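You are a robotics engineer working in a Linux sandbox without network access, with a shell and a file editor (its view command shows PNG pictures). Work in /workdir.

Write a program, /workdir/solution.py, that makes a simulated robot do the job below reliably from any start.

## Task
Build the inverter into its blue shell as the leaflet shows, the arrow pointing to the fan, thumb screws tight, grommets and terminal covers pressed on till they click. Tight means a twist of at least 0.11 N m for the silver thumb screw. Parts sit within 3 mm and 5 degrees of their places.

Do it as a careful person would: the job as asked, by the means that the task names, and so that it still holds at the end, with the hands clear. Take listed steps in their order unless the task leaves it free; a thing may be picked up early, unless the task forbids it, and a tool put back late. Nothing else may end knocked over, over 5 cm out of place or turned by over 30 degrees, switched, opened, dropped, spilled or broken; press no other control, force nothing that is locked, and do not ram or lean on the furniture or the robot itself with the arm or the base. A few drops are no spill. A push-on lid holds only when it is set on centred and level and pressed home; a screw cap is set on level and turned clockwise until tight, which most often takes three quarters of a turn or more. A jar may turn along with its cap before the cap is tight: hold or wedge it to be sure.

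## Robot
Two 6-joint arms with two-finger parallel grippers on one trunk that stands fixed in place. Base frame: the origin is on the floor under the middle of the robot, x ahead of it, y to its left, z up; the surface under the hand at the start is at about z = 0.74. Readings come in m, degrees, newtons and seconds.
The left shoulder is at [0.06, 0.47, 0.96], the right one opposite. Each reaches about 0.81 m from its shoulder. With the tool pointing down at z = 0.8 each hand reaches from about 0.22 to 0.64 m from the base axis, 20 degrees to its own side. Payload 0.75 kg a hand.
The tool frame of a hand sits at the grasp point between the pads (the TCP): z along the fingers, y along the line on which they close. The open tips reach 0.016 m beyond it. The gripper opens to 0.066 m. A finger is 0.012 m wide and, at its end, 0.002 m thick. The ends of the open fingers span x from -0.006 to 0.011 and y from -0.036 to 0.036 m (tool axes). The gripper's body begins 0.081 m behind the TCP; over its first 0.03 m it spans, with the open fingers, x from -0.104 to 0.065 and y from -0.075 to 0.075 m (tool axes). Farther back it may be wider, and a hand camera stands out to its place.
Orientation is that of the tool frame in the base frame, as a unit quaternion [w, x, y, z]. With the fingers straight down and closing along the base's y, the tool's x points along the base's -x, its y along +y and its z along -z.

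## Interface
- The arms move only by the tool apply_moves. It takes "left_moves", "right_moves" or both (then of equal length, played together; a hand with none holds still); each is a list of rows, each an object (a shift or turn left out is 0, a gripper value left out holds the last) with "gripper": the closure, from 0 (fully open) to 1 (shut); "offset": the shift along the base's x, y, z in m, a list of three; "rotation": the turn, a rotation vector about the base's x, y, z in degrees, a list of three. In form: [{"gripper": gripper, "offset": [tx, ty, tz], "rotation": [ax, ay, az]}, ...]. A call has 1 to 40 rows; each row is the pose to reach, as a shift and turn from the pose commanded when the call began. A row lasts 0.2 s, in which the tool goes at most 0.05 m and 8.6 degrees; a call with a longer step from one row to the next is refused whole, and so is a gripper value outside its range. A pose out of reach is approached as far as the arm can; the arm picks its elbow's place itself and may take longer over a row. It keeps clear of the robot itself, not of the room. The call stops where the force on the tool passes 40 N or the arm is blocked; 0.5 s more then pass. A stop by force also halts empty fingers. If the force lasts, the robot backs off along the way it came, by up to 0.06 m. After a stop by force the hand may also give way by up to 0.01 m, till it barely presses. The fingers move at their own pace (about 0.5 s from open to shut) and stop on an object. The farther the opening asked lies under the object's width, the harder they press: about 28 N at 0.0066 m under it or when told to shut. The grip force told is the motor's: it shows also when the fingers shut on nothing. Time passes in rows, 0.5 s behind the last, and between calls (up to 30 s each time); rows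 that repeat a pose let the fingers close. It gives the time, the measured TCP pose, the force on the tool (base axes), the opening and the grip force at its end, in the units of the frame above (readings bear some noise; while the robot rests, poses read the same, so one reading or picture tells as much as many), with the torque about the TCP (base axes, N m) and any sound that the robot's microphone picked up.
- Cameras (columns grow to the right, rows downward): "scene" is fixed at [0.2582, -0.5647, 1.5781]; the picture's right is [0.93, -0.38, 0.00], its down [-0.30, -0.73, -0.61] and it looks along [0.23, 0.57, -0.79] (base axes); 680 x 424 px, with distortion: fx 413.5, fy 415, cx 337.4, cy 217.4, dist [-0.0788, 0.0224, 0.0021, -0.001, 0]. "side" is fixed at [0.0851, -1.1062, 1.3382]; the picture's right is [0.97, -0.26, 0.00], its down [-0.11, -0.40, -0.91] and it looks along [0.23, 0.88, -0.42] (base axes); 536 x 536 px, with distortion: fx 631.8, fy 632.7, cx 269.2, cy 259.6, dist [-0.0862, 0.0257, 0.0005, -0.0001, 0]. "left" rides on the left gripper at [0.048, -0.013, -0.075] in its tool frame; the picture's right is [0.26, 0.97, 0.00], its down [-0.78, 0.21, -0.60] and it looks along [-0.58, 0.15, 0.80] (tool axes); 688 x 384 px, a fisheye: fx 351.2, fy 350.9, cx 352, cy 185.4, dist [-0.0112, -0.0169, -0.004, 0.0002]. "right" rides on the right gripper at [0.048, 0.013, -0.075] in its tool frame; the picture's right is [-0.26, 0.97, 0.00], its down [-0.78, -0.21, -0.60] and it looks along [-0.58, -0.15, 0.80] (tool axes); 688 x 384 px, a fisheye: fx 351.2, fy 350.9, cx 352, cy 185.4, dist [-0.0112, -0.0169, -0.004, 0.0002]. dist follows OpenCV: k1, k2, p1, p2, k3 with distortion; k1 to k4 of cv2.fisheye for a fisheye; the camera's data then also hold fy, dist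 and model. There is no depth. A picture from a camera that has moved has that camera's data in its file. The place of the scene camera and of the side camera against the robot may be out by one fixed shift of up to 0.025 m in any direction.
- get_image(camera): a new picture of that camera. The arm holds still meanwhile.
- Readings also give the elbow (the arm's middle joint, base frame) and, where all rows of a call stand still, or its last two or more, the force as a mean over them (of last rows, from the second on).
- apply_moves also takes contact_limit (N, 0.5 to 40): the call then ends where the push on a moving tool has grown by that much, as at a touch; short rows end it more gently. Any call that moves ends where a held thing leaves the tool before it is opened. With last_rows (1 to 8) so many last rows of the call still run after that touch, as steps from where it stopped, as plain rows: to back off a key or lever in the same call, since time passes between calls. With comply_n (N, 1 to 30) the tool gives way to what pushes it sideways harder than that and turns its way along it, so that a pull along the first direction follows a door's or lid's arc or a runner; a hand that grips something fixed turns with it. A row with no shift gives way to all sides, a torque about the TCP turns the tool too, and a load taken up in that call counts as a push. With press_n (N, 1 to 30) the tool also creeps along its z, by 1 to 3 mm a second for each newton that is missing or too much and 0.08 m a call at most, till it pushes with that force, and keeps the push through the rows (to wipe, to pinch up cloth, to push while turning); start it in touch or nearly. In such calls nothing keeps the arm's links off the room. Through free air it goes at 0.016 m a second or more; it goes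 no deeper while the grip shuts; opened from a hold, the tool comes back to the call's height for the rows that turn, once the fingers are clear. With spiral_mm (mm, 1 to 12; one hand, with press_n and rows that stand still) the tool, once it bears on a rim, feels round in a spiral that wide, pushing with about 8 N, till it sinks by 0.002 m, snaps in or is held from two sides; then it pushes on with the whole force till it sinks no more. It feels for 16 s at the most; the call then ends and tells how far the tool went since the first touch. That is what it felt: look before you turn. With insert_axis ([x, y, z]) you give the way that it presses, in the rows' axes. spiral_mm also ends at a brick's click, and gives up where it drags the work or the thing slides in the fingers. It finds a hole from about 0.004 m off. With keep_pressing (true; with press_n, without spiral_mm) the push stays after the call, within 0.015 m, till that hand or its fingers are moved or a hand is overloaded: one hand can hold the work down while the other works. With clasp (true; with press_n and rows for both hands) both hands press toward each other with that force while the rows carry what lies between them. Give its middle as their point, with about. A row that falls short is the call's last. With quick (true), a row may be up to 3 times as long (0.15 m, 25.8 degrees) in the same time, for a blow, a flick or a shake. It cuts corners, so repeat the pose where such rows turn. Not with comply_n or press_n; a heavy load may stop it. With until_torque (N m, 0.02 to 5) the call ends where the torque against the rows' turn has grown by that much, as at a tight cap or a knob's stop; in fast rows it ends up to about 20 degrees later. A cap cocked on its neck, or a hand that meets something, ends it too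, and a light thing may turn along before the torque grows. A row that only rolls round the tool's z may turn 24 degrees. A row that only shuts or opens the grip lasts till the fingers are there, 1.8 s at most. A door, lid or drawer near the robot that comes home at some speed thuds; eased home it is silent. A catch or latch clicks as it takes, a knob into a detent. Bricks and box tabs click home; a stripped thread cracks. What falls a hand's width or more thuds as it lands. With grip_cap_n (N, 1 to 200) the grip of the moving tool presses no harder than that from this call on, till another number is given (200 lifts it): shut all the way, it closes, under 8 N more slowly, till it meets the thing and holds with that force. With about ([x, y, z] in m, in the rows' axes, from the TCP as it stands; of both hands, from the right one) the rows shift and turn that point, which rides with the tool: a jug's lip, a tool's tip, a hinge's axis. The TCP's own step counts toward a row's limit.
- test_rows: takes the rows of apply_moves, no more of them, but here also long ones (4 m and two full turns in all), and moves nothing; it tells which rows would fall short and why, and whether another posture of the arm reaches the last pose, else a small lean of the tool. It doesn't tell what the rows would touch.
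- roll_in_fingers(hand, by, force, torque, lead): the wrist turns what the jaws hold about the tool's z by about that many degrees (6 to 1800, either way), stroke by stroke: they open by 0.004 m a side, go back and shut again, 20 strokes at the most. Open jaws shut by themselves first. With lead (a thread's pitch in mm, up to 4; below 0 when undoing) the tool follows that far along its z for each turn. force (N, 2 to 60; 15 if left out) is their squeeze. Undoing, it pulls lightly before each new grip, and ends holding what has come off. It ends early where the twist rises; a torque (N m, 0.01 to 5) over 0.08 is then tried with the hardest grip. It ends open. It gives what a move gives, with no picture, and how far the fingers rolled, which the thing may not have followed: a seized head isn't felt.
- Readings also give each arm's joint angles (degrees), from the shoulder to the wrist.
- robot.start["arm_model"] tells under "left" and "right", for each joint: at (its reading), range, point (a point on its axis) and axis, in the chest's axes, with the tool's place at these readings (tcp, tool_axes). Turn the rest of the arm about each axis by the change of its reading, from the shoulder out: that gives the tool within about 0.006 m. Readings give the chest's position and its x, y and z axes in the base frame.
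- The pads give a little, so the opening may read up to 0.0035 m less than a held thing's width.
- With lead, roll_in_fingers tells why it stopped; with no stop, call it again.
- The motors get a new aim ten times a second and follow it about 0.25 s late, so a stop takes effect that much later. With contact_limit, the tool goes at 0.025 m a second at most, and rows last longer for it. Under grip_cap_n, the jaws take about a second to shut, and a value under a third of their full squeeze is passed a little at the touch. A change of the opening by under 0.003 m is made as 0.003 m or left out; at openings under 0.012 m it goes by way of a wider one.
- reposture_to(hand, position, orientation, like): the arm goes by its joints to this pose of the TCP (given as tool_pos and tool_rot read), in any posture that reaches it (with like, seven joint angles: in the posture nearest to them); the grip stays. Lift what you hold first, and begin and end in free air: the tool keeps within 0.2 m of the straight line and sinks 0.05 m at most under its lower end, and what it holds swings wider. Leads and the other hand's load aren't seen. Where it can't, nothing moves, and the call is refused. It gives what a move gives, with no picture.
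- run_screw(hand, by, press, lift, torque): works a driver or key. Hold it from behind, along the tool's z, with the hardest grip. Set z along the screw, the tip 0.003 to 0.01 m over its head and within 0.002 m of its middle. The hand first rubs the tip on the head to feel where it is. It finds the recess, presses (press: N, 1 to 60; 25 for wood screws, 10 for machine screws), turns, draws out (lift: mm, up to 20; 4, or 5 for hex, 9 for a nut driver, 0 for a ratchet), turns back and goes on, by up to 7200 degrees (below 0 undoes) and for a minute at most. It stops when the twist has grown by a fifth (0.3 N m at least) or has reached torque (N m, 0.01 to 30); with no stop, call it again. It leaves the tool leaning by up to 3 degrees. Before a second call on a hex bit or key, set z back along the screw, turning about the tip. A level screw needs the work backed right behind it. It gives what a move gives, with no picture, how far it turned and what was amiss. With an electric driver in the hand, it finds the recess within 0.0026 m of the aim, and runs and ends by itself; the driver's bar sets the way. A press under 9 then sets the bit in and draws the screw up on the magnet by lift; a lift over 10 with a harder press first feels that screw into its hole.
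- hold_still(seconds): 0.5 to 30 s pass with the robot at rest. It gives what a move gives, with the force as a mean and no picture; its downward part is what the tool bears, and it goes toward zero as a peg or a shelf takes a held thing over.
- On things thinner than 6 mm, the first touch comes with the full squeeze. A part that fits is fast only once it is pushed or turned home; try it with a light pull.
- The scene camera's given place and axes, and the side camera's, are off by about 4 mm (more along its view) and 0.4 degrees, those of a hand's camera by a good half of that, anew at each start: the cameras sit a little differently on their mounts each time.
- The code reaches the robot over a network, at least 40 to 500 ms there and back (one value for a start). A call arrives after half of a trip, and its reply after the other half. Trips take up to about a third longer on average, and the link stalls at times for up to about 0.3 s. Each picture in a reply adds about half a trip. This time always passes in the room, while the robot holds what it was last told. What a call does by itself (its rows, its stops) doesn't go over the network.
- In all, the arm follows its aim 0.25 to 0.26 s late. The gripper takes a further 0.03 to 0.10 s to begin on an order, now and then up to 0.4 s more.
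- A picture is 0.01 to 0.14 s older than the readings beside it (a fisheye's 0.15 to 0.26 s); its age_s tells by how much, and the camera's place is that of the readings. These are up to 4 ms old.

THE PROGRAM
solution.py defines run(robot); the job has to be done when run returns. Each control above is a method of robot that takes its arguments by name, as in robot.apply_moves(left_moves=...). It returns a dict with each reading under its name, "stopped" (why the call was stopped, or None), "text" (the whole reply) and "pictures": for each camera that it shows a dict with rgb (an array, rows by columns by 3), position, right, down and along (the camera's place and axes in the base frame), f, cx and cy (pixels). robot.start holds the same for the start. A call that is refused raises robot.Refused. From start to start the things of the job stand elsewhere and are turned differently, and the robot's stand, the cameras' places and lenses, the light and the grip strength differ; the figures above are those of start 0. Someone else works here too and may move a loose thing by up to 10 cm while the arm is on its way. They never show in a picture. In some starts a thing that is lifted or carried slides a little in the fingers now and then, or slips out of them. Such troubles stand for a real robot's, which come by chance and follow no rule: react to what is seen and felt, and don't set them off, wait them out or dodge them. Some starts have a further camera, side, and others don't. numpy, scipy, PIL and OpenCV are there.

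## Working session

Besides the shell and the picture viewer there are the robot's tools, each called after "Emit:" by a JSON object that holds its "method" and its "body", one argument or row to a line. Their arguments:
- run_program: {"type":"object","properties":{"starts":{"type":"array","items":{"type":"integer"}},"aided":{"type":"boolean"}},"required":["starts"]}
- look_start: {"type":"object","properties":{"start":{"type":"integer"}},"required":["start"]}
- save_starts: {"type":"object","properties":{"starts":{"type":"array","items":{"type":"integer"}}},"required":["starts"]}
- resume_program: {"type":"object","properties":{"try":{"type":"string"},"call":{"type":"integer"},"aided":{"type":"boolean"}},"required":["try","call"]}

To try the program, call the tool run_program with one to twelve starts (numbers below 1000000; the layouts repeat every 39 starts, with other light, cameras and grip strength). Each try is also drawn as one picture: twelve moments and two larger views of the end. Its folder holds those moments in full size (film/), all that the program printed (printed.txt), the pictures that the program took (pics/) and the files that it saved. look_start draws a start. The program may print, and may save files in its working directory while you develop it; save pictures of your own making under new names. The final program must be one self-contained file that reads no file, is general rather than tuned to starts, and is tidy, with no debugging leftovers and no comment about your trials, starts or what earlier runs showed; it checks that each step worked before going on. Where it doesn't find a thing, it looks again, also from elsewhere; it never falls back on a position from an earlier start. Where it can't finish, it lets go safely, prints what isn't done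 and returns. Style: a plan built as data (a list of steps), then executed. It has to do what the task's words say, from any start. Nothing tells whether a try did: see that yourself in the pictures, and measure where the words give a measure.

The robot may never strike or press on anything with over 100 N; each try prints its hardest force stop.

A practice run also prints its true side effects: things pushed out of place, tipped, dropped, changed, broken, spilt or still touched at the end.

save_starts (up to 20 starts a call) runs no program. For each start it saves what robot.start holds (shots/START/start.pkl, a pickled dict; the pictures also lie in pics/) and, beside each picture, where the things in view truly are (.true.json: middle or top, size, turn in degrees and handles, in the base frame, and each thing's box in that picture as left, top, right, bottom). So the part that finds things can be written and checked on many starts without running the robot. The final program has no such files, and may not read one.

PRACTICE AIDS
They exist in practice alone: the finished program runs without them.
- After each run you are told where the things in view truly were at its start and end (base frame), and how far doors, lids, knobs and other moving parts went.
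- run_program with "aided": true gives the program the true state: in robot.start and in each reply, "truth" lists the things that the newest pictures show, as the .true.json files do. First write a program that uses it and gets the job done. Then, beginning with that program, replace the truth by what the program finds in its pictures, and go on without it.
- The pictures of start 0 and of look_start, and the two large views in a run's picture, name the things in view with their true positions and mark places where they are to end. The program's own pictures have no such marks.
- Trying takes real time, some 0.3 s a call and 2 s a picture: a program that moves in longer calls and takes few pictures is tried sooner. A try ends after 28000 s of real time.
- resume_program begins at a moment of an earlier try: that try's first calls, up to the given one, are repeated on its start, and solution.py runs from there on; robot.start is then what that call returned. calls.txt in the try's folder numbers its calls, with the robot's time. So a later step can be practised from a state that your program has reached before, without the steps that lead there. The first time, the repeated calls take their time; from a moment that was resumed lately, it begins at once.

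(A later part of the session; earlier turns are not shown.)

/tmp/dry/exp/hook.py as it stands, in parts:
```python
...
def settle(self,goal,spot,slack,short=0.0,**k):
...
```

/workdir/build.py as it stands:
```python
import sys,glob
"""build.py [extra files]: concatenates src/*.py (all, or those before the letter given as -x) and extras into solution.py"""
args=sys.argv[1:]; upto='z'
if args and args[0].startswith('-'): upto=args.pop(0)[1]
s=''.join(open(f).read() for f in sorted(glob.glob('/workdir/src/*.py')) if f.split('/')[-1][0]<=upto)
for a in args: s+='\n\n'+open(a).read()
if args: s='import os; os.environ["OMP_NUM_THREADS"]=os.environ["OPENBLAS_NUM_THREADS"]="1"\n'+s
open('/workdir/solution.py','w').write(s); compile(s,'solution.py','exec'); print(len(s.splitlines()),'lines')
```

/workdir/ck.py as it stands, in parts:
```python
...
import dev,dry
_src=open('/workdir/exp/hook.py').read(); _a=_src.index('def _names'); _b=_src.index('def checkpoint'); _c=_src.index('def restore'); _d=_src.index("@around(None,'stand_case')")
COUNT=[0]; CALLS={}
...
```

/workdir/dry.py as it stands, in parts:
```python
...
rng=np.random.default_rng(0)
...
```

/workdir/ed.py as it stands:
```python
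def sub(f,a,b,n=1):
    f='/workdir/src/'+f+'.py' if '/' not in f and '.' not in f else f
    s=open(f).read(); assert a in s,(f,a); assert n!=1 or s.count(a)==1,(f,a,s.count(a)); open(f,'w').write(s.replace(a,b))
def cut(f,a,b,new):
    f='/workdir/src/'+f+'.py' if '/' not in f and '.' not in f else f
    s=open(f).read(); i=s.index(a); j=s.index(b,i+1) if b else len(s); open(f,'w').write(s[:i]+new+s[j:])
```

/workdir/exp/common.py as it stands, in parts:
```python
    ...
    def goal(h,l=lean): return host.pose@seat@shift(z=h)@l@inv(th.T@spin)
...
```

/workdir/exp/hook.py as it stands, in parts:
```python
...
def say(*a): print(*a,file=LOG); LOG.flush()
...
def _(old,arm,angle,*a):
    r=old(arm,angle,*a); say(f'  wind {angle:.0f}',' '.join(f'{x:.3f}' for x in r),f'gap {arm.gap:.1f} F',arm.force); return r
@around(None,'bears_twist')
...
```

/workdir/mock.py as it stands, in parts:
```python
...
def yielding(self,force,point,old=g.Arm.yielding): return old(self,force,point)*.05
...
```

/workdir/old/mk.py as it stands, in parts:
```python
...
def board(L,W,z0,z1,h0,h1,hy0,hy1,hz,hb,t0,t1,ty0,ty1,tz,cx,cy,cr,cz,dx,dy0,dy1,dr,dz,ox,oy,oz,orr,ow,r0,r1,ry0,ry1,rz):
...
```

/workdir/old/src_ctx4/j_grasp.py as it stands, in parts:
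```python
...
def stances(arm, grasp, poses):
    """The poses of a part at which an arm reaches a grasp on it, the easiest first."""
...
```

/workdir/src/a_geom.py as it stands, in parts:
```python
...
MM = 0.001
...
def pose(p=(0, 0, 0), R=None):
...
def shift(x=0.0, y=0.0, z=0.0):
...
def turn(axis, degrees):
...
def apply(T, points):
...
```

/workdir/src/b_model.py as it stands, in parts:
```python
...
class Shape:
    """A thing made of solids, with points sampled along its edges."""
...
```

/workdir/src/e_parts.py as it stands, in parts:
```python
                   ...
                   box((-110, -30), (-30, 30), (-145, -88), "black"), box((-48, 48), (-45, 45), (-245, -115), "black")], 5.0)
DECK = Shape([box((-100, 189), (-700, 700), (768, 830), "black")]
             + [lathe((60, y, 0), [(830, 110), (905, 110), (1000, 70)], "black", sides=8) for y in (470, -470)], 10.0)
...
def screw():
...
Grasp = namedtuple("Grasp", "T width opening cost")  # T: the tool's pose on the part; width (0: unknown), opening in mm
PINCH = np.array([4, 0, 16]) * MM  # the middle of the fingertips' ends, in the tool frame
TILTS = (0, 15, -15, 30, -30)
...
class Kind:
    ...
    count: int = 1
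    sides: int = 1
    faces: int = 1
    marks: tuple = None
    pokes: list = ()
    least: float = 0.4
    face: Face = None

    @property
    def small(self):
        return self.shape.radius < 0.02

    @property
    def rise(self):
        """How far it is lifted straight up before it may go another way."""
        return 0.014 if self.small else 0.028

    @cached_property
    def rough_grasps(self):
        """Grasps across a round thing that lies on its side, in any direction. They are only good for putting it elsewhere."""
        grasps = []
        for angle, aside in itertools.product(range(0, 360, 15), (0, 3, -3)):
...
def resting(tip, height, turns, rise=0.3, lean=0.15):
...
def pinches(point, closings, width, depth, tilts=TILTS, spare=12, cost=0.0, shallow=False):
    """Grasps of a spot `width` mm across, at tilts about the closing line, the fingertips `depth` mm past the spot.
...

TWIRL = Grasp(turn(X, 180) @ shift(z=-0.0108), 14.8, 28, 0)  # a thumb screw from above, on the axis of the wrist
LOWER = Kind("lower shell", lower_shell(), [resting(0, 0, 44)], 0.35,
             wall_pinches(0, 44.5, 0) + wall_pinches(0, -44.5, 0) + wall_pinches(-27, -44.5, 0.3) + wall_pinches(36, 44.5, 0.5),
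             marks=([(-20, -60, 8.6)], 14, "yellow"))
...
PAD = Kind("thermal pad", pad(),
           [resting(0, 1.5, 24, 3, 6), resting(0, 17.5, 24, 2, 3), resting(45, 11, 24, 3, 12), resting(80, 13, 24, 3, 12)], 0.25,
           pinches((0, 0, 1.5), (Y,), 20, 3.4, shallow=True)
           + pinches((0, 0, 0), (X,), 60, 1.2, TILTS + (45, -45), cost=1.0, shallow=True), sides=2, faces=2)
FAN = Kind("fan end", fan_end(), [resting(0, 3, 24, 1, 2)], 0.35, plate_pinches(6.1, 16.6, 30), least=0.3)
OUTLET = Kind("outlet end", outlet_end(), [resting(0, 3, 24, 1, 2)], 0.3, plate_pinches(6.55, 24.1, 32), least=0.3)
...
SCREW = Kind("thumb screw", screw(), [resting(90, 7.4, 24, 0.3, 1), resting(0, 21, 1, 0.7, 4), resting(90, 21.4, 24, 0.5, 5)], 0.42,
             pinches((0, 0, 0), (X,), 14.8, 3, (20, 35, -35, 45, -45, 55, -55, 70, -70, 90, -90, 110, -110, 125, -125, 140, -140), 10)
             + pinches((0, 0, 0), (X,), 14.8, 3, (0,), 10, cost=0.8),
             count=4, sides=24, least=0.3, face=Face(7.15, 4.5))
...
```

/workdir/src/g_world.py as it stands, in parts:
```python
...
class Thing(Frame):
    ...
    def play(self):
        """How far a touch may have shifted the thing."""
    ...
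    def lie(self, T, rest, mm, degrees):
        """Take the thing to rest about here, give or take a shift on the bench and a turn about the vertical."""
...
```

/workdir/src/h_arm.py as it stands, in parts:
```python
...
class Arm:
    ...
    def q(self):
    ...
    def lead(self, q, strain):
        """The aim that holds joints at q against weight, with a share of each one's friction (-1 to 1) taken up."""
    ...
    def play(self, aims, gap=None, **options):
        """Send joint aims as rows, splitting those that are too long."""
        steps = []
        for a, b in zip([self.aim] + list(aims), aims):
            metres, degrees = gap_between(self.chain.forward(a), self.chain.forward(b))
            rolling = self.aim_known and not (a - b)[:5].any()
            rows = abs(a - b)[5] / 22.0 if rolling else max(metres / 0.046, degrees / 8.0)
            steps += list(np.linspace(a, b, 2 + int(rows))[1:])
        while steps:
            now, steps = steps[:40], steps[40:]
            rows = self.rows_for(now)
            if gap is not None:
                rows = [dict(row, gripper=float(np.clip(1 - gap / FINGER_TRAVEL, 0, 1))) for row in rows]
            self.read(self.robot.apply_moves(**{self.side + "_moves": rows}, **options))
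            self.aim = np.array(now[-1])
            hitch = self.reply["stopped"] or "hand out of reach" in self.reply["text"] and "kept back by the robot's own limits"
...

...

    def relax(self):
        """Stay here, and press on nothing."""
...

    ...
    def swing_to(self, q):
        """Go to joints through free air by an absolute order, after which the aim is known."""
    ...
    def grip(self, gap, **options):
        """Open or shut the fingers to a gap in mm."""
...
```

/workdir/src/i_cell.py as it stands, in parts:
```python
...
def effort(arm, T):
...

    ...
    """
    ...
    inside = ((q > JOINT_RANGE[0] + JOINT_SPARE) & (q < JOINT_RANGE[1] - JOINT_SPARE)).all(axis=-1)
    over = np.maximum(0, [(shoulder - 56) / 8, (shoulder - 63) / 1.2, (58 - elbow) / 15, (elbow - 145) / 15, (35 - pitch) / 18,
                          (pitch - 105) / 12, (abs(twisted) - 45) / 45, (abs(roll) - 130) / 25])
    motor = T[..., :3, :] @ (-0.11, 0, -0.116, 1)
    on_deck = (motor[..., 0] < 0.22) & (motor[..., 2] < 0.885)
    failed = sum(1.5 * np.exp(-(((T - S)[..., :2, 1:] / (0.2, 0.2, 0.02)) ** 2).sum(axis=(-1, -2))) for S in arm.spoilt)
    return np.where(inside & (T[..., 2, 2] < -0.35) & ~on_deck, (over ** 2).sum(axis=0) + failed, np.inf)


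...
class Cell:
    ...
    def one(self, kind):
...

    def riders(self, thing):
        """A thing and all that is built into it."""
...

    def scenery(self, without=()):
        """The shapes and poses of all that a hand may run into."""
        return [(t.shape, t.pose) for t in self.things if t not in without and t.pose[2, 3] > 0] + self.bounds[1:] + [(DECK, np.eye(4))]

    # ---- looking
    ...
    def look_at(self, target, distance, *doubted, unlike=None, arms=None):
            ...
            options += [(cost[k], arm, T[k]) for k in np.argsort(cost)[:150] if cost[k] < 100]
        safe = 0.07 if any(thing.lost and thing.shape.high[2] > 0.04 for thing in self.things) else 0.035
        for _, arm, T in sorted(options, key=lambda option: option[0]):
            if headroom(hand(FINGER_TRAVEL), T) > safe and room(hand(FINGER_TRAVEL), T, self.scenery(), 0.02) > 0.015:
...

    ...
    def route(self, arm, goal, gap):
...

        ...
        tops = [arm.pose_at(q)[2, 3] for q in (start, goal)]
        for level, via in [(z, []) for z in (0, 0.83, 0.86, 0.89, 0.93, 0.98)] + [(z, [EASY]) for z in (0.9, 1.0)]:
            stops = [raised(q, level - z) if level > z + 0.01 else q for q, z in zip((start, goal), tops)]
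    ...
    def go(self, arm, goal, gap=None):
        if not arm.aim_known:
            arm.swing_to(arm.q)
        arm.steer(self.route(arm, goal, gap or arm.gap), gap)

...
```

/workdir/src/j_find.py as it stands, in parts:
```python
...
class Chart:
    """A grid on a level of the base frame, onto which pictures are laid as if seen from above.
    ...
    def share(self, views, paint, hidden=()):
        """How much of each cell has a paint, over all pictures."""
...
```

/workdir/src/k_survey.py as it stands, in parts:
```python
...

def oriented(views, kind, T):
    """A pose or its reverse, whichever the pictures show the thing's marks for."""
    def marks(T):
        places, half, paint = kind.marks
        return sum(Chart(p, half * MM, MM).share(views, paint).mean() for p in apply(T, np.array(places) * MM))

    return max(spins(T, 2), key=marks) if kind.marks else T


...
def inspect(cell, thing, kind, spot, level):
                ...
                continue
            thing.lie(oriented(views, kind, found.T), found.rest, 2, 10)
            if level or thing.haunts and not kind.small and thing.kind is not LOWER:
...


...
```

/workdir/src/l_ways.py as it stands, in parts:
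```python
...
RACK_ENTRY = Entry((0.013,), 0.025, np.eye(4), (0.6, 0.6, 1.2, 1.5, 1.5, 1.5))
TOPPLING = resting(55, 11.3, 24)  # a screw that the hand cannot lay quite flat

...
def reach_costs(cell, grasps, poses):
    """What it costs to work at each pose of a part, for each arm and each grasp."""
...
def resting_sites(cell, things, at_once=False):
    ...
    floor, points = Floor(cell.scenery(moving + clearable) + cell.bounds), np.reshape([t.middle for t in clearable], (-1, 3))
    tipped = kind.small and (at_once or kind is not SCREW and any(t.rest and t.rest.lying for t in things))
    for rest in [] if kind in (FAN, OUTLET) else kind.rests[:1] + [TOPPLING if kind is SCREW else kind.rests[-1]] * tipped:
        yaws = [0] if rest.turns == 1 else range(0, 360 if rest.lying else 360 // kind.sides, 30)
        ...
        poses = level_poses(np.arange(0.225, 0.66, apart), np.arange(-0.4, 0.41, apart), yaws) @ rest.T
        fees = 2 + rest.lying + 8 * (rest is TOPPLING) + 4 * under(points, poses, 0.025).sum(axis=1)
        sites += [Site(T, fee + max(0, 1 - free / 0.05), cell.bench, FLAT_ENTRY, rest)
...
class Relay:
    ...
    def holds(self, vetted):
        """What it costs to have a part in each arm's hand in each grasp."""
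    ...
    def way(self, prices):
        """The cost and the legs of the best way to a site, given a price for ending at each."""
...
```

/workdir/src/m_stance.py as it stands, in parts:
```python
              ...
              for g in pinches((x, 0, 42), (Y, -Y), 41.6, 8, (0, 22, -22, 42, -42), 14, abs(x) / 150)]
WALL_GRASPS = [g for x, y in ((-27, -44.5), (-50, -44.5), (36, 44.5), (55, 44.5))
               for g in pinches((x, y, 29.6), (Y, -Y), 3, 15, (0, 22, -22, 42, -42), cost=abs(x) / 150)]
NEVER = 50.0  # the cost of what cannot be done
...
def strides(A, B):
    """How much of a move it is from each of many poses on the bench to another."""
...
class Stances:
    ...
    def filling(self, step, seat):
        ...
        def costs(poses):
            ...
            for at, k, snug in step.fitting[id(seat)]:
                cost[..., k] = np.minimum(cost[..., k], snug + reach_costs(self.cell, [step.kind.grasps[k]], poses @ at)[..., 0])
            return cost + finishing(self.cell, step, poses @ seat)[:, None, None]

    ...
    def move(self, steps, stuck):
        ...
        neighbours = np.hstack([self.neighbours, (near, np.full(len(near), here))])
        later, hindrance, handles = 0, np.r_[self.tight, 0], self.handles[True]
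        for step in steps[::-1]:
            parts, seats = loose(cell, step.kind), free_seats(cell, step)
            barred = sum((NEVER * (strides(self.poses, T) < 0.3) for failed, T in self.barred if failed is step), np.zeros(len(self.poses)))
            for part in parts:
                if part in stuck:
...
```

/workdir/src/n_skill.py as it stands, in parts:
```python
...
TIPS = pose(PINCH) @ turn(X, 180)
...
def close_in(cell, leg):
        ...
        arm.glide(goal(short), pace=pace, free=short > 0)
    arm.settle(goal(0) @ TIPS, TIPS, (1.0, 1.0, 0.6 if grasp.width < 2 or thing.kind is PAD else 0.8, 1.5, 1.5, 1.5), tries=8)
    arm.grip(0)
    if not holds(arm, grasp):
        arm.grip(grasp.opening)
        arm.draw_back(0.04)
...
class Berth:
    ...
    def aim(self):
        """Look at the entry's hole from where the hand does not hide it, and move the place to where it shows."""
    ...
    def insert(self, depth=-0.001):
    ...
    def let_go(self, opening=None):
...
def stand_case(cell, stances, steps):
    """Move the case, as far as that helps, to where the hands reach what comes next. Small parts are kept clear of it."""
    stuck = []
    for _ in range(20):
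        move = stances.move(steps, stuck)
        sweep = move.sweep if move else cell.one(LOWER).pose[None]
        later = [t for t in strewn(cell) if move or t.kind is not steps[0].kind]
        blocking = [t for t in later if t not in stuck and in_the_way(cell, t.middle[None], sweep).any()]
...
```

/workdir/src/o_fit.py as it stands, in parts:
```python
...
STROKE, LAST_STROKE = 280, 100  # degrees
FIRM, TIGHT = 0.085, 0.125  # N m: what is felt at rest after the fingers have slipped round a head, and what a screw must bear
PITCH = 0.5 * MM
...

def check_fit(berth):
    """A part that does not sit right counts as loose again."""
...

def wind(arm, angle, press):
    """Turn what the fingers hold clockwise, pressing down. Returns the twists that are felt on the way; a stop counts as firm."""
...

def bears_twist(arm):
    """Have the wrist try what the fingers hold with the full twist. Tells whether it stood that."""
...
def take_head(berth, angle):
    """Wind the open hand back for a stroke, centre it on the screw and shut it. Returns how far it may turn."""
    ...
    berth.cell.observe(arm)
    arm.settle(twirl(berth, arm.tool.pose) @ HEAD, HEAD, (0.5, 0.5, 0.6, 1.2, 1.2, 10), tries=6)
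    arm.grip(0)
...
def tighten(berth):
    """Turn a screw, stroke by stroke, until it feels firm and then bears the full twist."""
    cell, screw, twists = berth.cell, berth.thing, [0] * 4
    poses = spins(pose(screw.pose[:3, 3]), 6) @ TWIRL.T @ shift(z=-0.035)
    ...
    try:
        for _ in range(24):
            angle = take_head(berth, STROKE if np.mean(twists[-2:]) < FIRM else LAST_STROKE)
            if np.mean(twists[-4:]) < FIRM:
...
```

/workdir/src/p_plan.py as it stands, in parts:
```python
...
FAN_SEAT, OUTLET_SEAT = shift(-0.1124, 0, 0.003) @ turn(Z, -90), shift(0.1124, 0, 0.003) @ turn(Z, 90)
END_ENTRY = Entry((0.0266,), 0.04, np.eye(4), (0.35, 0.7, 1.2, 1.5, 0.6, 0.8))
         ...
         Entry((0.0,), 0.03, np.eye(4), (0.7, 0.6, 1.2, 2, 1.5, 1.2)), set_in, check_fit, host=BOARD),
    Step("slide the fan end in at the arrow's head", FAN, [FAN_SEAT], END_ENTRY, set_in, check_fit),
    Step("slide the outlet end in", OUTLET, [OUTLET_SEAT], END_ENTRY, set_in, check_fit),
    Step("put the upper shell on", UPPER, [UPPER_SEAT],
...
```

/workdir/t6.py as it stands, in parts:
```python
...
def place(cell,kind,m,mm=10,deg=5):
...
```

```bash
cd /workdir && cat exp/t_until.py; ls runs | tail -5; tail -40 runs/042*/log.txt | cut -c1-260; grep -n "until_torque\|def apply_moves\|def roll_in" mock.py
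```

```text
def tighten(berth):
    cell, screw = berth.cell, berth.thing
    poses = spins(pose(screw.pose[:3, 3]), 6) @ TWIRL.T @ shift(z=-0.035)
    costs = np.array([np.minimum(effort(arm, poses), NEVER) + np.isnan(arm.joints_for_all(poses)[:, 0]) for arm in cell.arms])
    side, k = np.unravel_index(costs.argmin(), costs.shape)
    arm = berth.arm = cell.arms[side]
    over = arm.reach(poses[k])
    cell.travel(arm, arm.pose_at(np.r_[over[:5], -arm.chain.sense * STROKE / 2]), TWIRL.opening)
    for short in (0.014, 0.002):
        view = cell.observe(arm, screw)
        arm.glide(twirl(berth, arm.tool.pose) @ shift(z=-short), pace=0.006)
    RISE=[0.05,0.03,0.03,0.05][sum(t.seat is not None for t in cell.all(SCREW))-1]
    say('RISE',RISE); stops=0
    try:
        for n in range(14):
            angle = take_head(berth, STROKE)
            start = arm.lead(arm.q, 0) + arm.yielding(-2 * Z, PINCH); q0=arm.q[5]; T0=arm.tool.pose
            arm.play([start])
            try:
                arm.play([start + arm.clockwise * angle]*3, until_torque=RISE); stop=False
            except Stopped: stop=True; stops+=1
            say(f'  wind {angle:.0f} got {abs(arm.q[5]-q0):.0f} stop {stop} M {arm.moment[2]:.3f} gap {arm.gap:.1f} moved',(arm.tool.pose-T0)[:3,3]*1e3,'F',arm.force)
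            arm.relax()
            if stops>=2 and bears_twist(arm): return
            arm.grip(TWIRL.opening)
            screw.T = screw.T @ shift(z=-np.clip(berth.off[2], 0, PITCH * angle / 360))
            screw.loosen(doubt([0.25, 0.25, 0.15], 0))
    finally:
        arm.grip(TWIRL.opening)
        arm.draw_back(0.035)
MINE.extend(['red cover','black cover'])
PLAN[7].secure=tighten
MINE.append('thumb screw/2')
040_start33
040_start37
040_start7
041_start25
042_start25
 o211 r scr0:1.00/0.4 low:0.93/0.4 strip:0.92/0.2 | scr3:0.44(137)
RISE 0.05
 o212 r low:0.91/0.4 strip:0.91/0.5 scr0:0.68/0.2 scr3:0.56/0.6 | 
 s n=5 left=1.21 [-0.1 -0.1 -0.7  0.3 -0.4  0. ]
  head [ 0.5  0.3 -1.1] TRUEOFF[-0.9 -0.3  1.6] y-21 t0
   !! 1576.5 stopped in row 2 (right hand): the torque grew by the amount asked; the commanded pose is now the measured one
   TROUBLE ('the right hand was stopped in row 2 (right hand): the torque grew by the amount asked; the commanded pose is now the measured one',) @ play < tighten < carry_out < run < <module> < _run_code < _run_module_as_main
  wind 280 got 4 stop True M -0.070 gap 13.3 moved [ 0.1 -0.2 -0.2] F [-1.  -0.5  0.5]
 o213 r low:0.92/0.3 strip:0.92/0.2 scr0:0.82/0.2 scr3:0.59/0.2 | 
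 s n=5 left=0.96 [0.5 0.1 0.  0.  0.  4.2]
  head [ 0.5  0.3 -1.2] TRUEOFF[-0.9 -0.3  1.6] y-11 t0
   !! REFUSED apply_moves row 1 steps farther than a row can; nothing moved
 o214 l low:0.91/1.4 strip:0.97/1.8 rack:0.69/1.6 fan:0.98/1.6 gro0:0.76/1.5 gro2:0.75/1.4 gro3:0.57/1.5 | gro1:0.00(21)
 o215 r scr0:1.00/1.5 low:0.89/1.3 strip:0.90/0.9 | gro0:0.36(14) gro1:0.21(19)
 o216 r scr0:0.85/0.4 low:0.90/0.5 strip:0.93/0.4 scr3:0.53/0.4 | 
RISE 0.05
 o217 r low:0.90/0.2 strip:0.93/0.1 scr0:0.63/0.1 scr3:0.67/0.1 | 
 s n=3 left=0.86 [ 0.3 -0.4 -0.1 -0.1  0.1 -0.2]
  head [ 0.5  0.2 -1.4] TRUEOFF[ 0.1 -0.3  1.6] y-11 t0
   !! 1626.2 stopped in row 2 (right hand): the torque grew by the amount asked; the commanded pose is now the measured one
   TROUBLE ('the right hand was stopped in row 2 (right hand): the torque grew by the amount asked; the commanded pose is now the measured one',) @ play < tighten < carry_out < run < <module> < _run_code < _run_module_as_main
  wind 280 got 7 stop True M -0.080 gap 13.3 moved [-0.3 -0.3  0.1] F [ 1.3  1.7 -0.1]
 o218 r low:0.90/0.5 strip:0.90/0.4 scr0:0.58/0.4 scr3:0.54/0.4 | 
 s n=2 left=1.15 [ 0.2 -0.5  0.7 -0.4  0.3  0.1]
  head [ 0.6  0.3 -1.4] TRUEOFF[ 0.1 -0.3  1.6] y-9 t0
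   !! REFUSED apply_moves row 1 steps farther than a row can; nothing moved
FAILED thumb screw enough
STEP thumb screw 1644
FINAL up TRUEOFF[0.  0.  0.6] y0 t0
FINAL liner 
FINAL board 
FINAL fan TRUEOFF[ 1.  -0.1  1.1] y0 t88
FINAL out TRUEOFF[ 0.4 -1.4  0.1] y0 t88
FINAL pad 
FINAL gro0 TRUEOFF[ 0.3 -0.4  2.8] y-18 t0
FINAL gro1 TRUEOFF[ 0.1 -0.7  1.8] y-18 t0
FINAL gro2 TRUEOFF[ 0.9 -0.2  1.8] y-20 t1
FINAL gro3 TRUEOFF[ 0.7 -0.5  2.8] y-15 t0
FINAL scr0 TRUEOFF[ 0.1 -0.3  1.6] y-9 t0
== t=1644 c=914 cpu=19 end rss 230
25:    def apply_moves(s,**kw):
42:    def roll_in_fingers(s,hand,**k): s.gap[hand]=22; s.t+=4; return s.reply('the twist at the wrist rose to the torque asked for'*(rng.random()<.7))
```

```bash
cd /workdir && grep -h "wind\|bears\|RISE\|!! [0-9]" runs/042*/log.txt | cut -c1-230 | head -40; grep -h "bears" -B1 runs/040*/log.txt | grep '!!' | cut -c1-300 | sed -E 's/[0-9.]+/N/g' | sort | uniq -c; sed -n 20,60p mock.py
```

```text
RISE 0.05
  wind 281 got 281 stop False M 0.020 gap 13.7 moved [-1.2  0.5  0. ] F [2.2 2.  1.1]
  wind 279 got 279 stop False M 0.050 gap 13.3 moved [-1.7 -0.  -0.1] F [2.1 3.8 0. ]
  wind 280 got 279 stop False M 0.050 gap 13.3 moved [-1.2 -0.1  0. ] F [ 4.9  5.3 -0.1]
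  wind 280 got 279 stop False M 0.040 gap 13.3 moved [-1.9 -0.6  0.3] F [0.7 0.9 0.3]
  wind 279 got 279 stop False M 0.010 gap 13.7 moved [-2.1 -0.4  0.3] F [-0.7  0.8  1.8]
  wind 280 got 279 stop False M 0.010 gap 13.3 moved [-2.1  0.   0.3] F [ 0.2 -0.9 -0.2]
  wind 280 got 279 stop False M 0.030 gap 13.3 moved [-2.6  0.7 -0. ] F [-1.  -0.6  0. ]
   !! 1375.2 stopped in row 12 (right hand): the torque grew by the amount asked; the commanded pose is now the measured one
  wind 279 got 232 stop True M -0.220 gap 13.3 moved [-3.3  0.8  0.9] F [2.1 1.3 3. ]
RISE 0.05
   !! 1431.3 stopped in row 2 (right hand): the torque grew by the amount asked; the commanded pose is now the measured one
  wind 280 got 4 stop True M -0.090 gap 13.7 moved [-0.1 -0.2 -0. ] F [-2.8 -2.2 -0.3]
RISE 0.05
   !! 1479.0 stopped in row 2 (right hand): the torque grew by the amount asked; the commanded pose is now the measured one
  wind 280 got 3 stop True M -0.040 gap 13.3 moved [ 0.3 -0.2  0. ] F [-1.4 -1.3  0. ]
RISE 0.05
   !! 1523.3 stopped in row 3 (right hand): the torque grew by the amount asked; the commanded pose is now the measured one
  wind 280 got 19 stop True M -0.080 gap 13.3 moved [ 0.5 -0.7  0. ] F [3.9 3.7 0.5]
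RISE 0.05
   !! 1576.5 stopped in row 2 (right hand): the torque grew by the amount asked; the commanded pose is now the measured one
  wind 280 got 4 stop True M -0.070 gap 13.3 moved [ 0.1 -0.2 -0.2] F [-1.  -0.5  0.5]
RISE 0.05
   !! 1626.2 stopped in row 2 (right hand): the torque grew by the amount asked; the commanded pose is now the measured one
  wind 280 got 7 stop True M -0.080 gap 13.3 moved [-0.3 -0.3  0.1] F [ 1.3  1.7 -0.1]
      1    !! N fingers rolled: N | strokes: N
      2    !! N fingers rolled: N | strokes: N | stopped: the arm has no room for the strokes
      1    !! N fingers rolled: N | strokes: N | stopped: the grip shut on nothing
     23    !! N fingers rolled: N | strokes: N | stopped: the twist at the wrist rose to the torque asked for
        return r
    def go(s,k,T):
        a=s.ch[k].inverse(T)
        if np.isnan(a[0]): return 'hand out of reach'
        s.cmd[k]=T; s.q[k]=a+g.lag(s.ch[k],a)[0]+rng.normal(size=6)*.03; return ''
    def apply_moves(s,**kw):
        (key,rows),=[(a,b) for a,b in kw.items() if a.endswith('_moves')]; k=key[:-6]; T0=s.cmd[k]; last=T0; assert 0<len(rows)<=40; q5=s.q[k][5]
        for r in rows:
            T=g.pose(T0[:3,3]+r['offset'],g.untwist(np.r_[0,0,0,np.radians(r['rotation'])])[:3,:3]@T0[:3,:3]); v=g.twist(g.inv(last)@T); last=T
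            assert g.norm(v[:3])<=.05 and np.degrees(g.norm(v[3:]))<=(24 if g.norm(v[:5])<1e-3 else 8.6),v
        text=s.go(k,T); s.t+=.2*len(rows)+.8
        if s.gap[k]<15: s.turned+=abs(s.q[k][5]-q5)*(len(rows)<20 and g.norm(T[:3,3]-T0[:3,3])<.001)
        if 'gripper' in rows[-1]: s.gap[k]=66*(1-rows[-1]['gripper']); s.gap[k]=s.gap[k] or ST.get('w',0)
        f=sys._getframe(); names=[]
        while f: names.append(f.f_code.co_name); f=f.f_back
        if 'stand_screw' in names: s.turned=0
        if 'press' in names and 'poke' in names: text+='heard a click'
        r=s.reply(text)
        if rng.random()<RATE: r['stopped']='stopped by chance'; s.cmd[k]=s.ch[k].forward(s.q[k]-g.lag(s.ch[k],s.q[k])[0])
        return r
    def reposture_to(s,hand,position,orientation,like):
        w,x,y,z=orientation; s.t+=3; return s.reply(s.go(hand,g.pose(position,g.Rotation.from_quat([x,y,z,w]).as_matrix())))
    def roll_in_fingers(s,hand,**k): s.gap[hand]=22; s.t+=4; return s.reply('the twist at the wrist rose to the torque asked for'*(rng.random()<.7))
    def get_image(s,camera): s.t+=.5; return s.reply()
def survey(cell):
    for t in ref.things:
        k=KIND[t.name]; cell.add(k).lie(t.pose,k.rests[[r is t.rest for r in t.kind.rests].index(True)],1,1)
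    cell.bounds=ref.bounds
def measure(view,frame,shape,*a,**k):
    if getattr(frame,'seat',None) is not None and frame.name=='thumb screw' and R.turned>900: frame.T[2,3]=frame.seat[2,3]
    return g.Fit(frame.pose,1.,100,None),rng.random()>RATE
def find(cell,views,kind,*a):
    for t in cell.all(kind):
        if t.lost: t.lie(*ST[t],1,1)
    return True
def close_in(cell,leg,old=G['close_in']):
    ST['w']=(leg.grasp.width or 14)-.8
    if leg.thing.rest: ST[leg.thing]=leg.thing.pose,leg.thing.rest
    old(cell,leg)
def lose(self,old=g.Thing.lose):
    if self.rest and not self.parent: ST[self]=self.pose,self.rest
```

```bash
cd /workdir && ls -t /tmp/*.py | head -8; grep -l "turns=1" /tmp/*.py *.py exp/*.py 2>/dev/null; grep -h -B1 "^  shut" runs/040*/log.txt | grep "^ s " | sed -E 's/.*left=([0-9.]+).*/\1/' | sort -n | awk '{a[NR]=$1} END{print NR, a[int(NR*.5)], a[int(NR*.9)], a[int(NR*.97)], a[NR-5],a[NR-4],a[NR-3],a[NR-2],a[NR-1],a[NR]}'; cat src/b_model.py | sed -n 95,127p
```

```text
/tmp/x.py
/tmp/e.py
/tmp/sol_mock.py
/tmp/t6.py
/tmp/t5.py
/tmp/t4.py
/tmp/e4.py
/tmp/e3.py
/tmp/x.py
460 0.87 2.45 10.45 12.24 12.35 12.42 12.84 13.03 15.66
        s = self.samples
        rays = s[:, :3] - eye
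        front1, front2 = (rays * s[:, 6:9]).sum(1) < 0, (rays * s[:, 9:12]).sum(1) < 0
        index = np.flatnonzero(np.where(s[:, 12] > 0, front1 | front2, front1 ^ front2))
        length = np.linalg.norm(rays[index], axis=1)
        return index[self.cast(eye, rays[index] / length[:, None])[0] > length - 0.3 * MM]


class Face(Shape):
    """A plain round face at a height on a thing's z, or a round hole in a plain surface."""

    def __init__(self, radius, height, hole=False):
        super().__init__([lathe((0, 0, 0), [(height - 0.01, radius), (height, radius)], "any")])
        a = np.radians(np.arange(0, 360, 6))
        self.rim, self.hole = np.c_[radius * np.cos(a), radius * np.sin(a), np.full(len(a), height)] * MM, hole


def joined(things):
    """The shape that some things make together, in the frame of the first."""
    return Shape([Solid(apply(inv(things[0].pose) @ t.pose, s.corners) / MM, s.paint, s.crease, s.drawn) for t in things for s in t.kind.shape.solids],
                 things[0].shape.spacing / MM)


def separation(a, at_a, b, at_b, far):
    """Roughly the distance between two shapes at two poses, told up to `far`."""
    nearest = far
    if norm(apply(at_a, a.middle) - apply(at_b, b.middle)) < a.radius + b.radius + far:
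        for one, other, T in ((a, b, inv(at_b) @ at_a), (b, a, inv(at_a) @ at_b)):
            P = apply(T, one.probes)
            P = P[((P > other.low - far) & (P < other.high + far)).all(axis=1)]
            if len(P):
                nearest = min(nearest, other.depth(P).min())
    return nearest
```

```bash
cd /workdir && cat /tmp/x.py; for d in runs/040*; do awk -v d=$d '/^== .* take /{t=$0} /^ s n=/{s=$0} /^  shut/{split(s,a,"left="); if (a[2]+0>3) print substr(d,15), substr(t,index(t,"take"),22), s, substr($0,1,12)}' $d/log.txt; done | sed -E 's/ +/ /g' | cut -c1-130
```

```text
from dev import *
rows=pickle.load(open('/tmp/rows.pkl','rb')); rng=np.random.default_rng(0)
ov=[r for r in rows if r[7]<16 and .22<r[8]<.28 and not r[9] and (r[2]<.7 or r[11] or rng.random()<.15)]
class P: pass
out=[]
for r in ov:
    v=ob(r[0],r[1]); T=dict(v.things)['lower shell']; tr=[t for t in v.truth if 'lower' in t['name']][0]
    inside=lambda n,S: n not in('lower shell','strip','rack','stand') and (np.abs(apply(inv(T),S[:3,3]))<(.14,.068,.08)).all() and S[2,3]>.742+.008*KINDS[n].small
    rid=[]
    for n,S in [('lower shell',T)]+[x for x in v.things if inside(*x)]:
        p=P(); p.kind=KINDS[n]; p.shape=KINDS[n].shape; p.pose=S; rid.append(p)
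    whole=joined(rid); others=[(KINDS[n].shape,S) for n,S in v.things if S[2,3]>0 and n!='lower shell' and not inside(n,S)]
    t0=time.time(); m=match([v],whole,[LOWER.rests[0]._replace(T=turn(Z,heading(T[:3,0])+a),turns=1) for a in range(-18,19,6)],apply(T,LOWER.shape.middle),others)
    M=min(spins(m.T,2),key=lambda A:gap_between(A,T)[1])
    own=joined([p for p in rid if p.shape in(LOWER.shape,UPPER.shape)])
    f=fit_shape(v,own,M,doubt([6,6,.3],[.15,.15,5]),(20,14,10,6,4,2,2),[(p.shape,p.pose@inv(T)@M) for p in rid[1:] if p.shape is not UPPER.shape][:0])
    e=lambda A:f"{norm((apply(A,LOWER.shape.middle)-tr['centre'])[:2])*1e3:.0f},{abs((heading(A[:3,0])-tr['yaw']+180)%360-180):.0f}"
    out.append(f"{r[0][9:]}:{r[1]}{'c'*int(r[11])} {r[2]:.2f}/{e(T)} m{m.score:.2f}/{e(M)} f{f.cover:.2f}/{e(f.T)}")
print(" | ".join(out), time.time()-t0, len(ov))
12 take pad[301. 250. 740 s n=0 left=4.75 [ 0.4 -0.2 2.8 -0.1 -0.2 -0.2] shut 18.7 
12 take low[374. -0. 770 s n=4 left=11.11 [ 2.4 -2.6 8.9 0. -0.3 0.2] shut 2.9 [
14 take pad[475. 249. 743 s n=8 left=3.08 [-0. 0.5 1.8 -0.6 0.3 0.7] shut 18.9 
25 take fan[ 569. -102. s n=4 left=6.18 [ 6.2 2.7 3.7 0.7 -1. -0.7] shut 16.0 
25 take low[510. 121. 770 s n=0 left=10.45 [-0. 1.1 8.4 0.1 0. 0. ] shut 2.7 [
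29 take low[505. 127. 770 s n=4 left=11.30 [-2.8 2.4 9. 0.2 0. -0. ] shut 2.8 [
29 take low[512. 43. 770 s n=5 left=3.89 [ 2.5 -0.2 3.1 -0.3 -0.5 0.7] shut 2.8 [
29 take low[566. 61. 770 s n=8 left=5.62 [-3.3 2. 4.5 0.8 0.3 0.3] shut 2.8 [
29 take low[564. 60. 770 s n=8 left=3.58 [-1.6 0.9 2.9 -0.3 0.2 0.3] shut 2.8 [
29 take low[566. 60. 770 s n=8 left=3.89 [-2.5 0.2 3.1 0. 0.1 -0.2] shut 2.8 [
29 take low[566. 60. 770 s n=8 left=3.70 [-2.3 1.5 3. 0.8 1.2 -0.2] shut 2.8 [
29 take low[564. 61. 770 s n=8 left=3.39 [-1.6 0.9 2.7 0.1 0.9 0.2] shut 2.8 [
29 take low[565. 62. 770 s n=8 left=3.78 [-2.1 0.7 3. -0.5 0.1 -0. ] shut 2.8 [
29 take low[565. 62. 770 s n=8 left=3.76 [-2.4 2. 3. 0.3 0.8 0.2] shut 2.8 [
29 take low[564. 61. 770 s n=8 left=3.79 [-1.8 1.6 3. 0.4 -0.2 -0.3] shut 2.8 [
29 take low[567. 59. 770 s n=8 left=3.64 [-3. 2.1 2.9 -0.3 0.1 0.1] shut 2.8 [
29 take low[564. 58. 770 s n=8 left=3.79 [-1.9 1.9 3. 0.1 0.9 -0.5] shut 2.8 [
29 take low[566. 63. 770 s n=8 left=3.77 [-1.9 0.2 3. 0.6 1. -0.1] shut 2.8 [
29 take low[561. 65. 770 s n=8 left=3.52 [-2.1 0.3 2.8 0.2 0.6 -0.1] shut 2.8 [
29 take low[561. 65. 770 s n=8 left=3.59 [-2. -0.1 2.9 0.3 0.3 -0.2] shut 2.8 [
29 take low[563. 64. 770 s n=6 left=3.59 [-1.4 1.3 2.9 -0.3 0.2 -0.4] shut 2.8 [
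29 take low[561. 63. 770 s n=8 left=3.44 [-2. 1.1 2.8 0.1 0.2 -0. ] shut 2.8 [
29 take low[562. 67. 770 s n=5 left=3.39 [-1.6 0.4 2.7 0.3 -0. 0.2] shut 2.8 [
29 take fan[574. -91. 770 s n=8 left=4.65 [-4.7 -0.9 1. -0.7 0.5 -0.7] shut 15.0 
33 take pad[325. 274. 740 s n=4 left=3.20 [-0.7 -2.2 1.9 -0.1 -0.2 -0.1] shut 18.9 
37 take fan[572. -52. 771 s n=8 left=3.29 [-3.3 -0. 0.7 0.3 -0.1 -0.3] shut 15.3 
37 take low[515. 99. 770 s n=0 left=15.66 [-1. 0.7 12.5 0.1 0.1 0. ] shut 2.7 [
37 take low[468. 78. 770 s n=6 left=5.07 [-1.1 -3.8 4.1 -0.2 0.6 -0.1] shut 2.7 [
37 take low[487. 80. 770 s n=2 left=11.56 [-2.5 -4.1 9.3 -0.5 0.6 0.6] shut 2.7 [
37 take low[476. 83. 770 s n=0 left=12.24 [ 1.5 3.5 9.8 0.8 -0.3 -0.1] shut 2.7 [
37 take low[471. 84. 770 s n=0 left=9.62 [ 0.2 -3. 7.7 -0.6 0.2 0.3] shut 2.7 [
37 take low[475. 85. 769 s n=3 left=12.42 [ 2.2 4.1 9.9 0.9 -0.6 -0.2] shut 2.7 [
37 take low[473. 84. 770 s n=0 left=11.73 [ 0.7 1.7 9.4 0.2 -0.1 0.1] shut 2.7 [
37 take low[474. 85. 770 s n=4 left=11.69 [ 3.1 4.6 9.4 1. -0.6 -0.1] shut 2.7 [
37 take low[475. 85. 769 s n=5 left=12.35 [ 3.2 5.9 9.9 1.2 -0.9 -0.1] shut 2.7 [
37 take low[473. 85. 770 s n=2 left=12.84 [ 2.1 4.7 10.3 0.6 -0.8 0.3] shut 2.7 [
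37 take low[476. 85. 770 s n=3 left=13.03 [ 1.5 5.8 10.4 1.2 -0.9 -0.1] shut 2.7 [
37 take low[473. 84. 770 s n=4 left=10.87 [ 2. 4.8 8.7 1. -0.7 -0.2] shut 2.7 [
37 take low[478. 85. 769 s n=4 left=11.72 [ 3.4 4.7 9.4 1.2 -0.1 0.1] shut 2.7 [
37 take low[476. 84. 770 s n=2 left=11.80 [ 2.2 4.5 9.4 0.7 -0.5 -0.2] shut 2.7 [
```

```bash
cd /workdir && cat > /tmp/e1.py <<'EOF'
from ed import *
# 1 tightening
sub('h_arm','''            rows = abs(a - b)[5] / 22.0 if rolling else max(metres / 0.046, degrees / 8.0)''','''            rows = abs(a - b)[5] / 22.0 if rolling else max(metres / 0.046, degrees / 8.0, abs(a - b)[5] / 12.0)''')
sub('h_arm','''    def relax(self):''','''    def regain_aim(self):
        if not self.aim_known:
            self.swing_to(self.q)

    def relax(self):''')
sub('i_cell','''        if not arm.aim_known:
            arm.swing_to(arm.q)
''','''        arm.regain_aim()
''')
sub('e_parts','''TWIRL = Grasp(turn(X, 180) @ shift(z=-0.0108), 14.8, 28, 0)''','''TWIRL = Grasp(turn(X, 180) @ shift(-0.0013, 0, -0.0108), 14.8, 28, 0)''')
sub('o_fit','''FIRM, TIGHT = 0.085, 0.125  # N m: what is felt at rest after the fingers have slipped round a head, and what a screw must bear''',
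 '''FIRM, TIGHT = 0.05, 0.125  # N m: the rise of the twist that ends a stroke, and what a screw must bear''')
cut('o_fit','def wind(','def bears_twist','''def wind(arm, angle):
    """Turn what the fingers hold clockwise, pressing down lightly. Tells whether it grew firm on the way."""
    start = arm.lead(arm.q, 0) + arm.yielding(-2 * Z, PINCH)
    arm.play([start])
    with suppress(Stopped):
        arm.play([start + arm.clockwise * angle] * 3, until_torque=FIRM)
    arm.relax()
    return not arm.aim_known


''')
sub('o_fit','''    arm = berth.arm
    arm.play([np.r_[arm.aim[:5]''','''    arm = berth.arm
    arm.regain_aim()
    arm.play([np.r_[arm.aim[:5]''')
sub('o_fit','''(0.5, 0.5, 0.6, 1.2, 1.2, 10), tries=6)''','''(0.7, 0.8, 0.8, 1.2, 1.2, 10), tries=6)''')
sub('o_fit','''    cell, screw, twists = berth.cell, berth.thing, [0] * 4''','''    cell, screw, firm = berth.cell, berth.thing, False''')
cut('o_fit','''        for _ in range(24):
            angle''','''            arm.grip(TWIRL.opening)
            screw.T''','''        for _ in range(18):
            angle = take_head(berth, LAST_STROKE if firm else STROKE)
            if firm and bears_twist(arm):
                return
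            firm = not firm and wind(arm, angle)
''')
sub('exp/hook.py','''say(f'  wind {angle:.0f}',' '.join(f'{x:.3f}' for x in r),f'gap {arm.gap:.1f} F',arm.force)''','''say(f'  wind {angle:.0f}',r,f'got {abs(arm.q[5]-q5):.0f} gap {arm.gap:.1f} moved',(arm.tool.pose-T0)[:3,3]*1e3)''')
sub('exp/hook.py','''    r=old(arm,angle,*a); say(f'  wind''','''    q5=arm.q[5]; T0=arm.tool.pose; r=old(arm,angle,*a); say(f'  wind''')
sub('mock.py','''        if rng.random()<RATE: r['stopped']''','''        if rng.random()<RATE or 'until_torque' in kw and s.turned>900: r['stopped']''')
# 2 planner
sub('i_cell','''(58 - elbow) / 15, (elbow - 145) / 15, (35 - pitch) / 18,
                          (pitch - 105) / 12, (abs(twisted) - 45) / 45, (abs(roll) - 130) / 25])
    motor = T[..., :3, :] @ (-0.11, 0, -0.116, 1)
    on_deck = (motor[..., 0] < 0.22) & (motor[..., 2] < 0.885)
''','''(58 - elbow) / 15, np.minimum((48 - elbow) / 4, 3.5),
                          (elbow - 145) / 15, (35 - pitch) / 18, (pitch - 105) / 12, (abs(twisted) - 45) / 45, (abs(roll) - 130) / 25])
    on_deck = ((T[..., 0, :] @ HAND_BULK < 0.22) & (T[..., 2, :] @ HAND_BULK < 0.885)).any(axis=-1)
''')
sub('e_parts','''DECK = Shape(''','''HAND_BULK = np.array([(-0.11, 0, -0.116, 1), (0.05, 0, -0.085, 1), (0, 0.06, -0.095, 1), (0, -0.06, -0.095, 1), (0, 0, -0.22, 1)]).T
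DECK = Shape(''')
sub('m_stance','''                cost[..., k] = np.minimum(cost[..., k], snug + reach_costs(self.cell, [step.kind.grasps[k]], poses @ at)[..., 0])
''','''                stops = [at] + [at @ shift(z=step.entry.heights[0] + step.entry.hover)] * step.steadied
                reach = np.max([reach_costs(self.cell, [step.kind.grasps[k]], poses @ stop)[..., 0] for stop in stops], axis=0)
                cost[..., k] = np.minimum(cost[..., k], snug + reach)
''')
sub('i_cell','''        """The shapes and poses of all that a hand may run into."""
        return [(t.shape, t.pose) for t in self.things if t not in without and t.pose[2, 3] > 0] + self.bounds[1:] + [(DECK, np.eye(4))]
''','''        """The shapes and poses of all that a hand may run into. What has been built in is taken to be just in its seat."""
        things = [(t.shape, t.pose if t.seat is None else self.one(LOWER).pose @ t.seat) for t in self.things if t not in without]
        return [(shape, T) for shape, T in things if T[2, 3] > 0] + self.bounds[1:] + [(DECK, np.eye(4))]
''')
sub('o_fit','''def check_fit(berth):''','''def slide_in(berth):
    """There is little room for the fingers to open beside the board."""
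    berth.insert()
    berth.let_go(berth.leg.grasp.width + 8)


def check_fit(berth):''')
sub('p_plan','''[FAN_SEAT], END_ENTRY, set_in,''','''[FAN_SEAT], END_ENTRY, slide_in,''')
sub('p_plan','''[OUTLET_SEAT], END_ENTRY, set_in,''','''[OUTLET_SEAT], END_ENTRY, slide_in,''')
sub('m_stance','''            barred = sum((NEVER * (strides(self.poses, T) < 0.3) for failed, T in self.barred if failed is step), np.zeros(len(self.poses)))
''','''            barred = sum((NEVER * (strides(self.poses, T) < berth) for failed, T in self.barred if failed is step), 0 * berth)
'''.replace('berth','radius'))
sub('m_stance','''        later, hindrance, handles = 0, np.r_[self.tight, 0], self.handles[True]
''','''        later, hindrance, handles, radius = 0, np.r_[self.tight, 0], self.handles[True], np.r_[np.full(here, 0.3), 0.12]
''')
sub('n_skill','''    stuck = []
    for _ in range(20):
        move = stances.move(steps, stuck)
        sweep = move.sweep if move else cell.one(LOWER).pose[None]
''','''    case, stuck, trifles = cell.one(LOWER), [], 0
    for _ in range(20):
        move = stances.move(steps, stuck)
        trifles += bool(move and strides(case.pose, move.leg.place) < 0.15)
        if trifles > 2 and move and strides(case.pose, move.leg.place) < 0.15:
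            move = None
        sweep = move.sweep if move else case.pose[None]
''')
# 3 pad
sub('e_parts','''           + pinches((0, 0, 0), (X,), 60, 1.2, TILTS + (45, -45), cost=1.0, shallow=True), sides=2, faces=2)''',
 '''           + pinches((0, 0, 0), (X,), 60, 1.2, TILTS + (45, -45), cost=1.0, shallow=True)
           + pinches((0, 0, 0), (X,), 60, 2, (60, -60, 75, -75, 90, -90), cost=2.0), sides=2, faces=2)''')
sub('l_ways','''TOPPLING = resting(55, 11.3, 24)  # a screw that the hand cannot lay quite flat''','''TOPPLING = {SCREW: resting(55, 11.3, 24), PAD: resting(45, 8.5, 24)}  # for a hand that cannot lay them quite flat''')
sub('l_ways','''    tipped = kind.small and (at_once''','''    tipped = (kind.small or kind is PAD) and (at_once''')
sub('l_ways','''[TOPPLING if kind is SCREW else kind.rests[-1]] * tipped''','''[TOPPLING.get(kind, kind.rests[-1])] * tipped''')
sub('l_ways','''8 * (rest is TOPPLING)''','''8 * (rest is TOPPLING.get(kind))''')
# 4 wall grasps
sub('m_stance','''for x, y in ((-27, -44.5), (-50, -44.5), (36, 44.5), (55, 44.5))
               for g in pinches((x, y, 29.6), (Y, -Y), 3, 15,''','''for x, y in ((-27, -44.5), (36, 44.5), (42, 44.5))
               for g in pinches((x, y, 29.6), (Y, -Y), 3, 12,''')
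sub('n_skill','''    arm.settle(goal(0) @ TIPS, TIPS, (1.0, 1.0, 0.6 if grasp.width < 2 or thing.kind is PAD else 0.8, 1.5, 1.5, 1.5), tries=8)
    arm.grip(0)
    if not holds(arm, grasp):
''','''    near = arm.settle(goal(0) @ TIPS, TIPS, (1.0, 1.0, 0.6 if grasp.width < 2 or thing.kind is PAD else 0.8, 1.5, 1.5, 1.5), tries=8) < 7
    if near:
        arm.grip(0)
    if not (near and holds(arm, grasp)):
''')
sub('i_cell','''        safe = 0.07 if any(thing.lost and thing.shape.high[2] > 0.04 for thing in self.things) else 0.035
''','''        safe = 0.07 if self.unsure else 0.035
''')
sub('i_cell','''    def riders(self, thing):''','''    @property
    def unsure(self):
        """Whether something tall stands in an unknown place."""
        return any(thing.lost and thing.shape.high[2] > 0.04 for thing in self.things)

    def riders(self, thing):''')
sub('i_cell','''[(z, []) for z in (0, 0.83, 0.86, 0.89, 0.93, 0.98)]''','''[(z, []) for z in (0, 0.83, 0.86, 0.89, 0.93, 0.98)[2 * self.unsure:]]''')
EOF
PYTHONPATH=$PYTHONPATH:. python /tmp/e1.py && python build.py && python ck.py 21:1624 33:1410 37:583 29:484 3:897
```

```text
2961 lines
21:1624 4s <dragL 0.48,0.18/30 0.2,0.2> redR45:0.7,0.6(sh51 el72) blaR45:0.7,0.9(sh53 el69)
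33:1410 2s <dragL 0.48,0.12/90 0.2,0.2> redR45:0.7,0.6(sh55 el63) blaR45:0.6,0.7(sh47 el79)
37:583 15s [covR>0.45,-0.10 0.1,0.1] <dragL 0.46,0.10/-90 0.3,0.3> outR20:0.2,0.2(sh56 el54) [scrR>0.33,0.02 0.0,0.0] <dragL 0.47,0.08/-105 0.1,0.1> uppR30:0.3,9.1(sh62 el39) scrL55:1.1,0.9(sh57 el61) <dragL 0.52,0.16/-150 0.4,0.2> scrR45:0.7,0.7(sh52 el67) [scrR>0.36,-0.05 0.0,0.0] scrL45:0.7,0.6(sh52 el66) [scrL*>0.33,-0.01 0.3,0.3] NOWAY <dragL 0.47,0.16/90 0.2,0.2> scrL55:0.4,1.0(sh57 el62) redR-45:0.6,0.7(sh59 el58) blaR45:0.6,0.7(sh51 el73)
29:484 17s [scrL>strip 0.4,1.0] [padL>0.40,0.37 1.0,1.3] theL30:0.6,0.8(sh37 el90) fanR-40:0.5,1.0(sh62 el49) <dragL 0.47,0.10/-90 0.3,0.3> outR20:0.2,0.4(sh57 el51) [sheR>0.35,-0.15 0.0,0.0] uppL30:9.9,0.3(sh39 el84) scrL20:0.1,0.1(sh35 el88) scrL55:0.4,0.9(sh59 el58) [scrL>0.36,0.34 0.0,0.0] <dragL 0.51,0.20/75 0.2,0.2> scrL55:0.9,0.9(sh53 el69) [scrR>0.36,-0.12 0.0,0.0] scrL45:0.7,0.6(sh55 el59) redR-45:0.6,0.6(sh59 el57) blaR45:0.6,0.7(sh58 el58)
3:897 16s [groR*>0.30,-0.15 0.3,0.3] [groL>0.30,0.28 0.4,0.6] groL:0.0,0.0(sh49 el70) <dragL 0.47,0.00/180 0.4,0.4> outR10:0.0,0.2(sh46 el71) <dragR 0.45,-0.04/105 0.3,0.2> uppR15:0.1,0.1(sh50 el59) scrR55:0.4,0.9(sh51 el75) scrR55:0.7,1.1(sh53 el70) [scrR>0.54,-0.40 0.0,0.0] scrR45:0.6,0.7(sh42 el86) [scrL>0.40,0.13 0.1,0.1] scrL45:0.6,0.6(sh55 el61) redR-45:0.6,0.7(sh50 el75) blaR-45:0.7,0.7(sh48 el80)
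```

```bash
cd /workdir && cat > /tmp/e2.py <<'EOF'
from ed import *
sub('k_survey','''def oriented(views, kind, T):
    """A pose or its reverse, whichever the pictures show the thing's marks for."""
    def marks(T):
        places, half, paint = kind.marks
        return sum(Chart(p, half * MM, MM).share(views, paint).mean() for p in apply(T, np.array(places) * MM))
''','''def oriented(views, kind, T, last=None):
    """A pose or its reverse, whichever the pictures show the thing's marks for; if they do not, the one more like its `last` pose."""
    def marks(T):
        places, half, paint = kind.marks
        shown = sum(Chart(p, half * MM, MM).share(views, paint).mean() for p in apply(T, np.array(places) * MM))
        return shown + (0 if last is None else 0.02 * T[:3, 0] @ last[:3, 0])
''')
sub('k_survey','''            thing.lie(oriented(views, kind, found.T), found.rest, 2, 10)''','''            thing.lie(oriented(views, kind, found.T, thing.haunts[0] if thing.haunts else None), found.rest, 2, 10)''')
EOF
grep -n "haunts" src/*.py exp/hook.py dry.py mock.py | cut -c1-170
```

```text
src/g_world.py:87:    """`rest` tells how a thing lies while it is loose, `seat` where in the case it has been built in; `haunts` are places where it was."""
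src/g_world.py:93:        self.haunts = []
src/g_world.py:123:        self.haunts, self.rest, self.seat = self.haunts + [self.middle], None, None
src/k_survey.py:85:            if level or thing.haunts and not kind.small and thing.kind is not LOWER:
src/k_survey.py:92:            thing.haunts.pop()
src/k_survey.py:111:    for spot in [np.r_[haunt[:2], TABLE] for haunt in thing.haunts[:-3:-1]]:
src/n_skill.py:61:    arm.load, arm.leg, arm.busy, thing.haunts = thing, leg, True, [thing.middle]
exp/hook.py:140:      things=[(t.name,next((i for i,r in enumerate(t.kind.rests) if r is t.rest),None),next((i for i,s in enumerate(seats) if s is t.seat),None),t.watched
exp/hook.py:146:        t=cell.add(K[name]); t.rest=None if r is None else t.kind.rests[r]; t.seat=None if s is None else seats[s]; t.watched=w; t.haunts=ls
```

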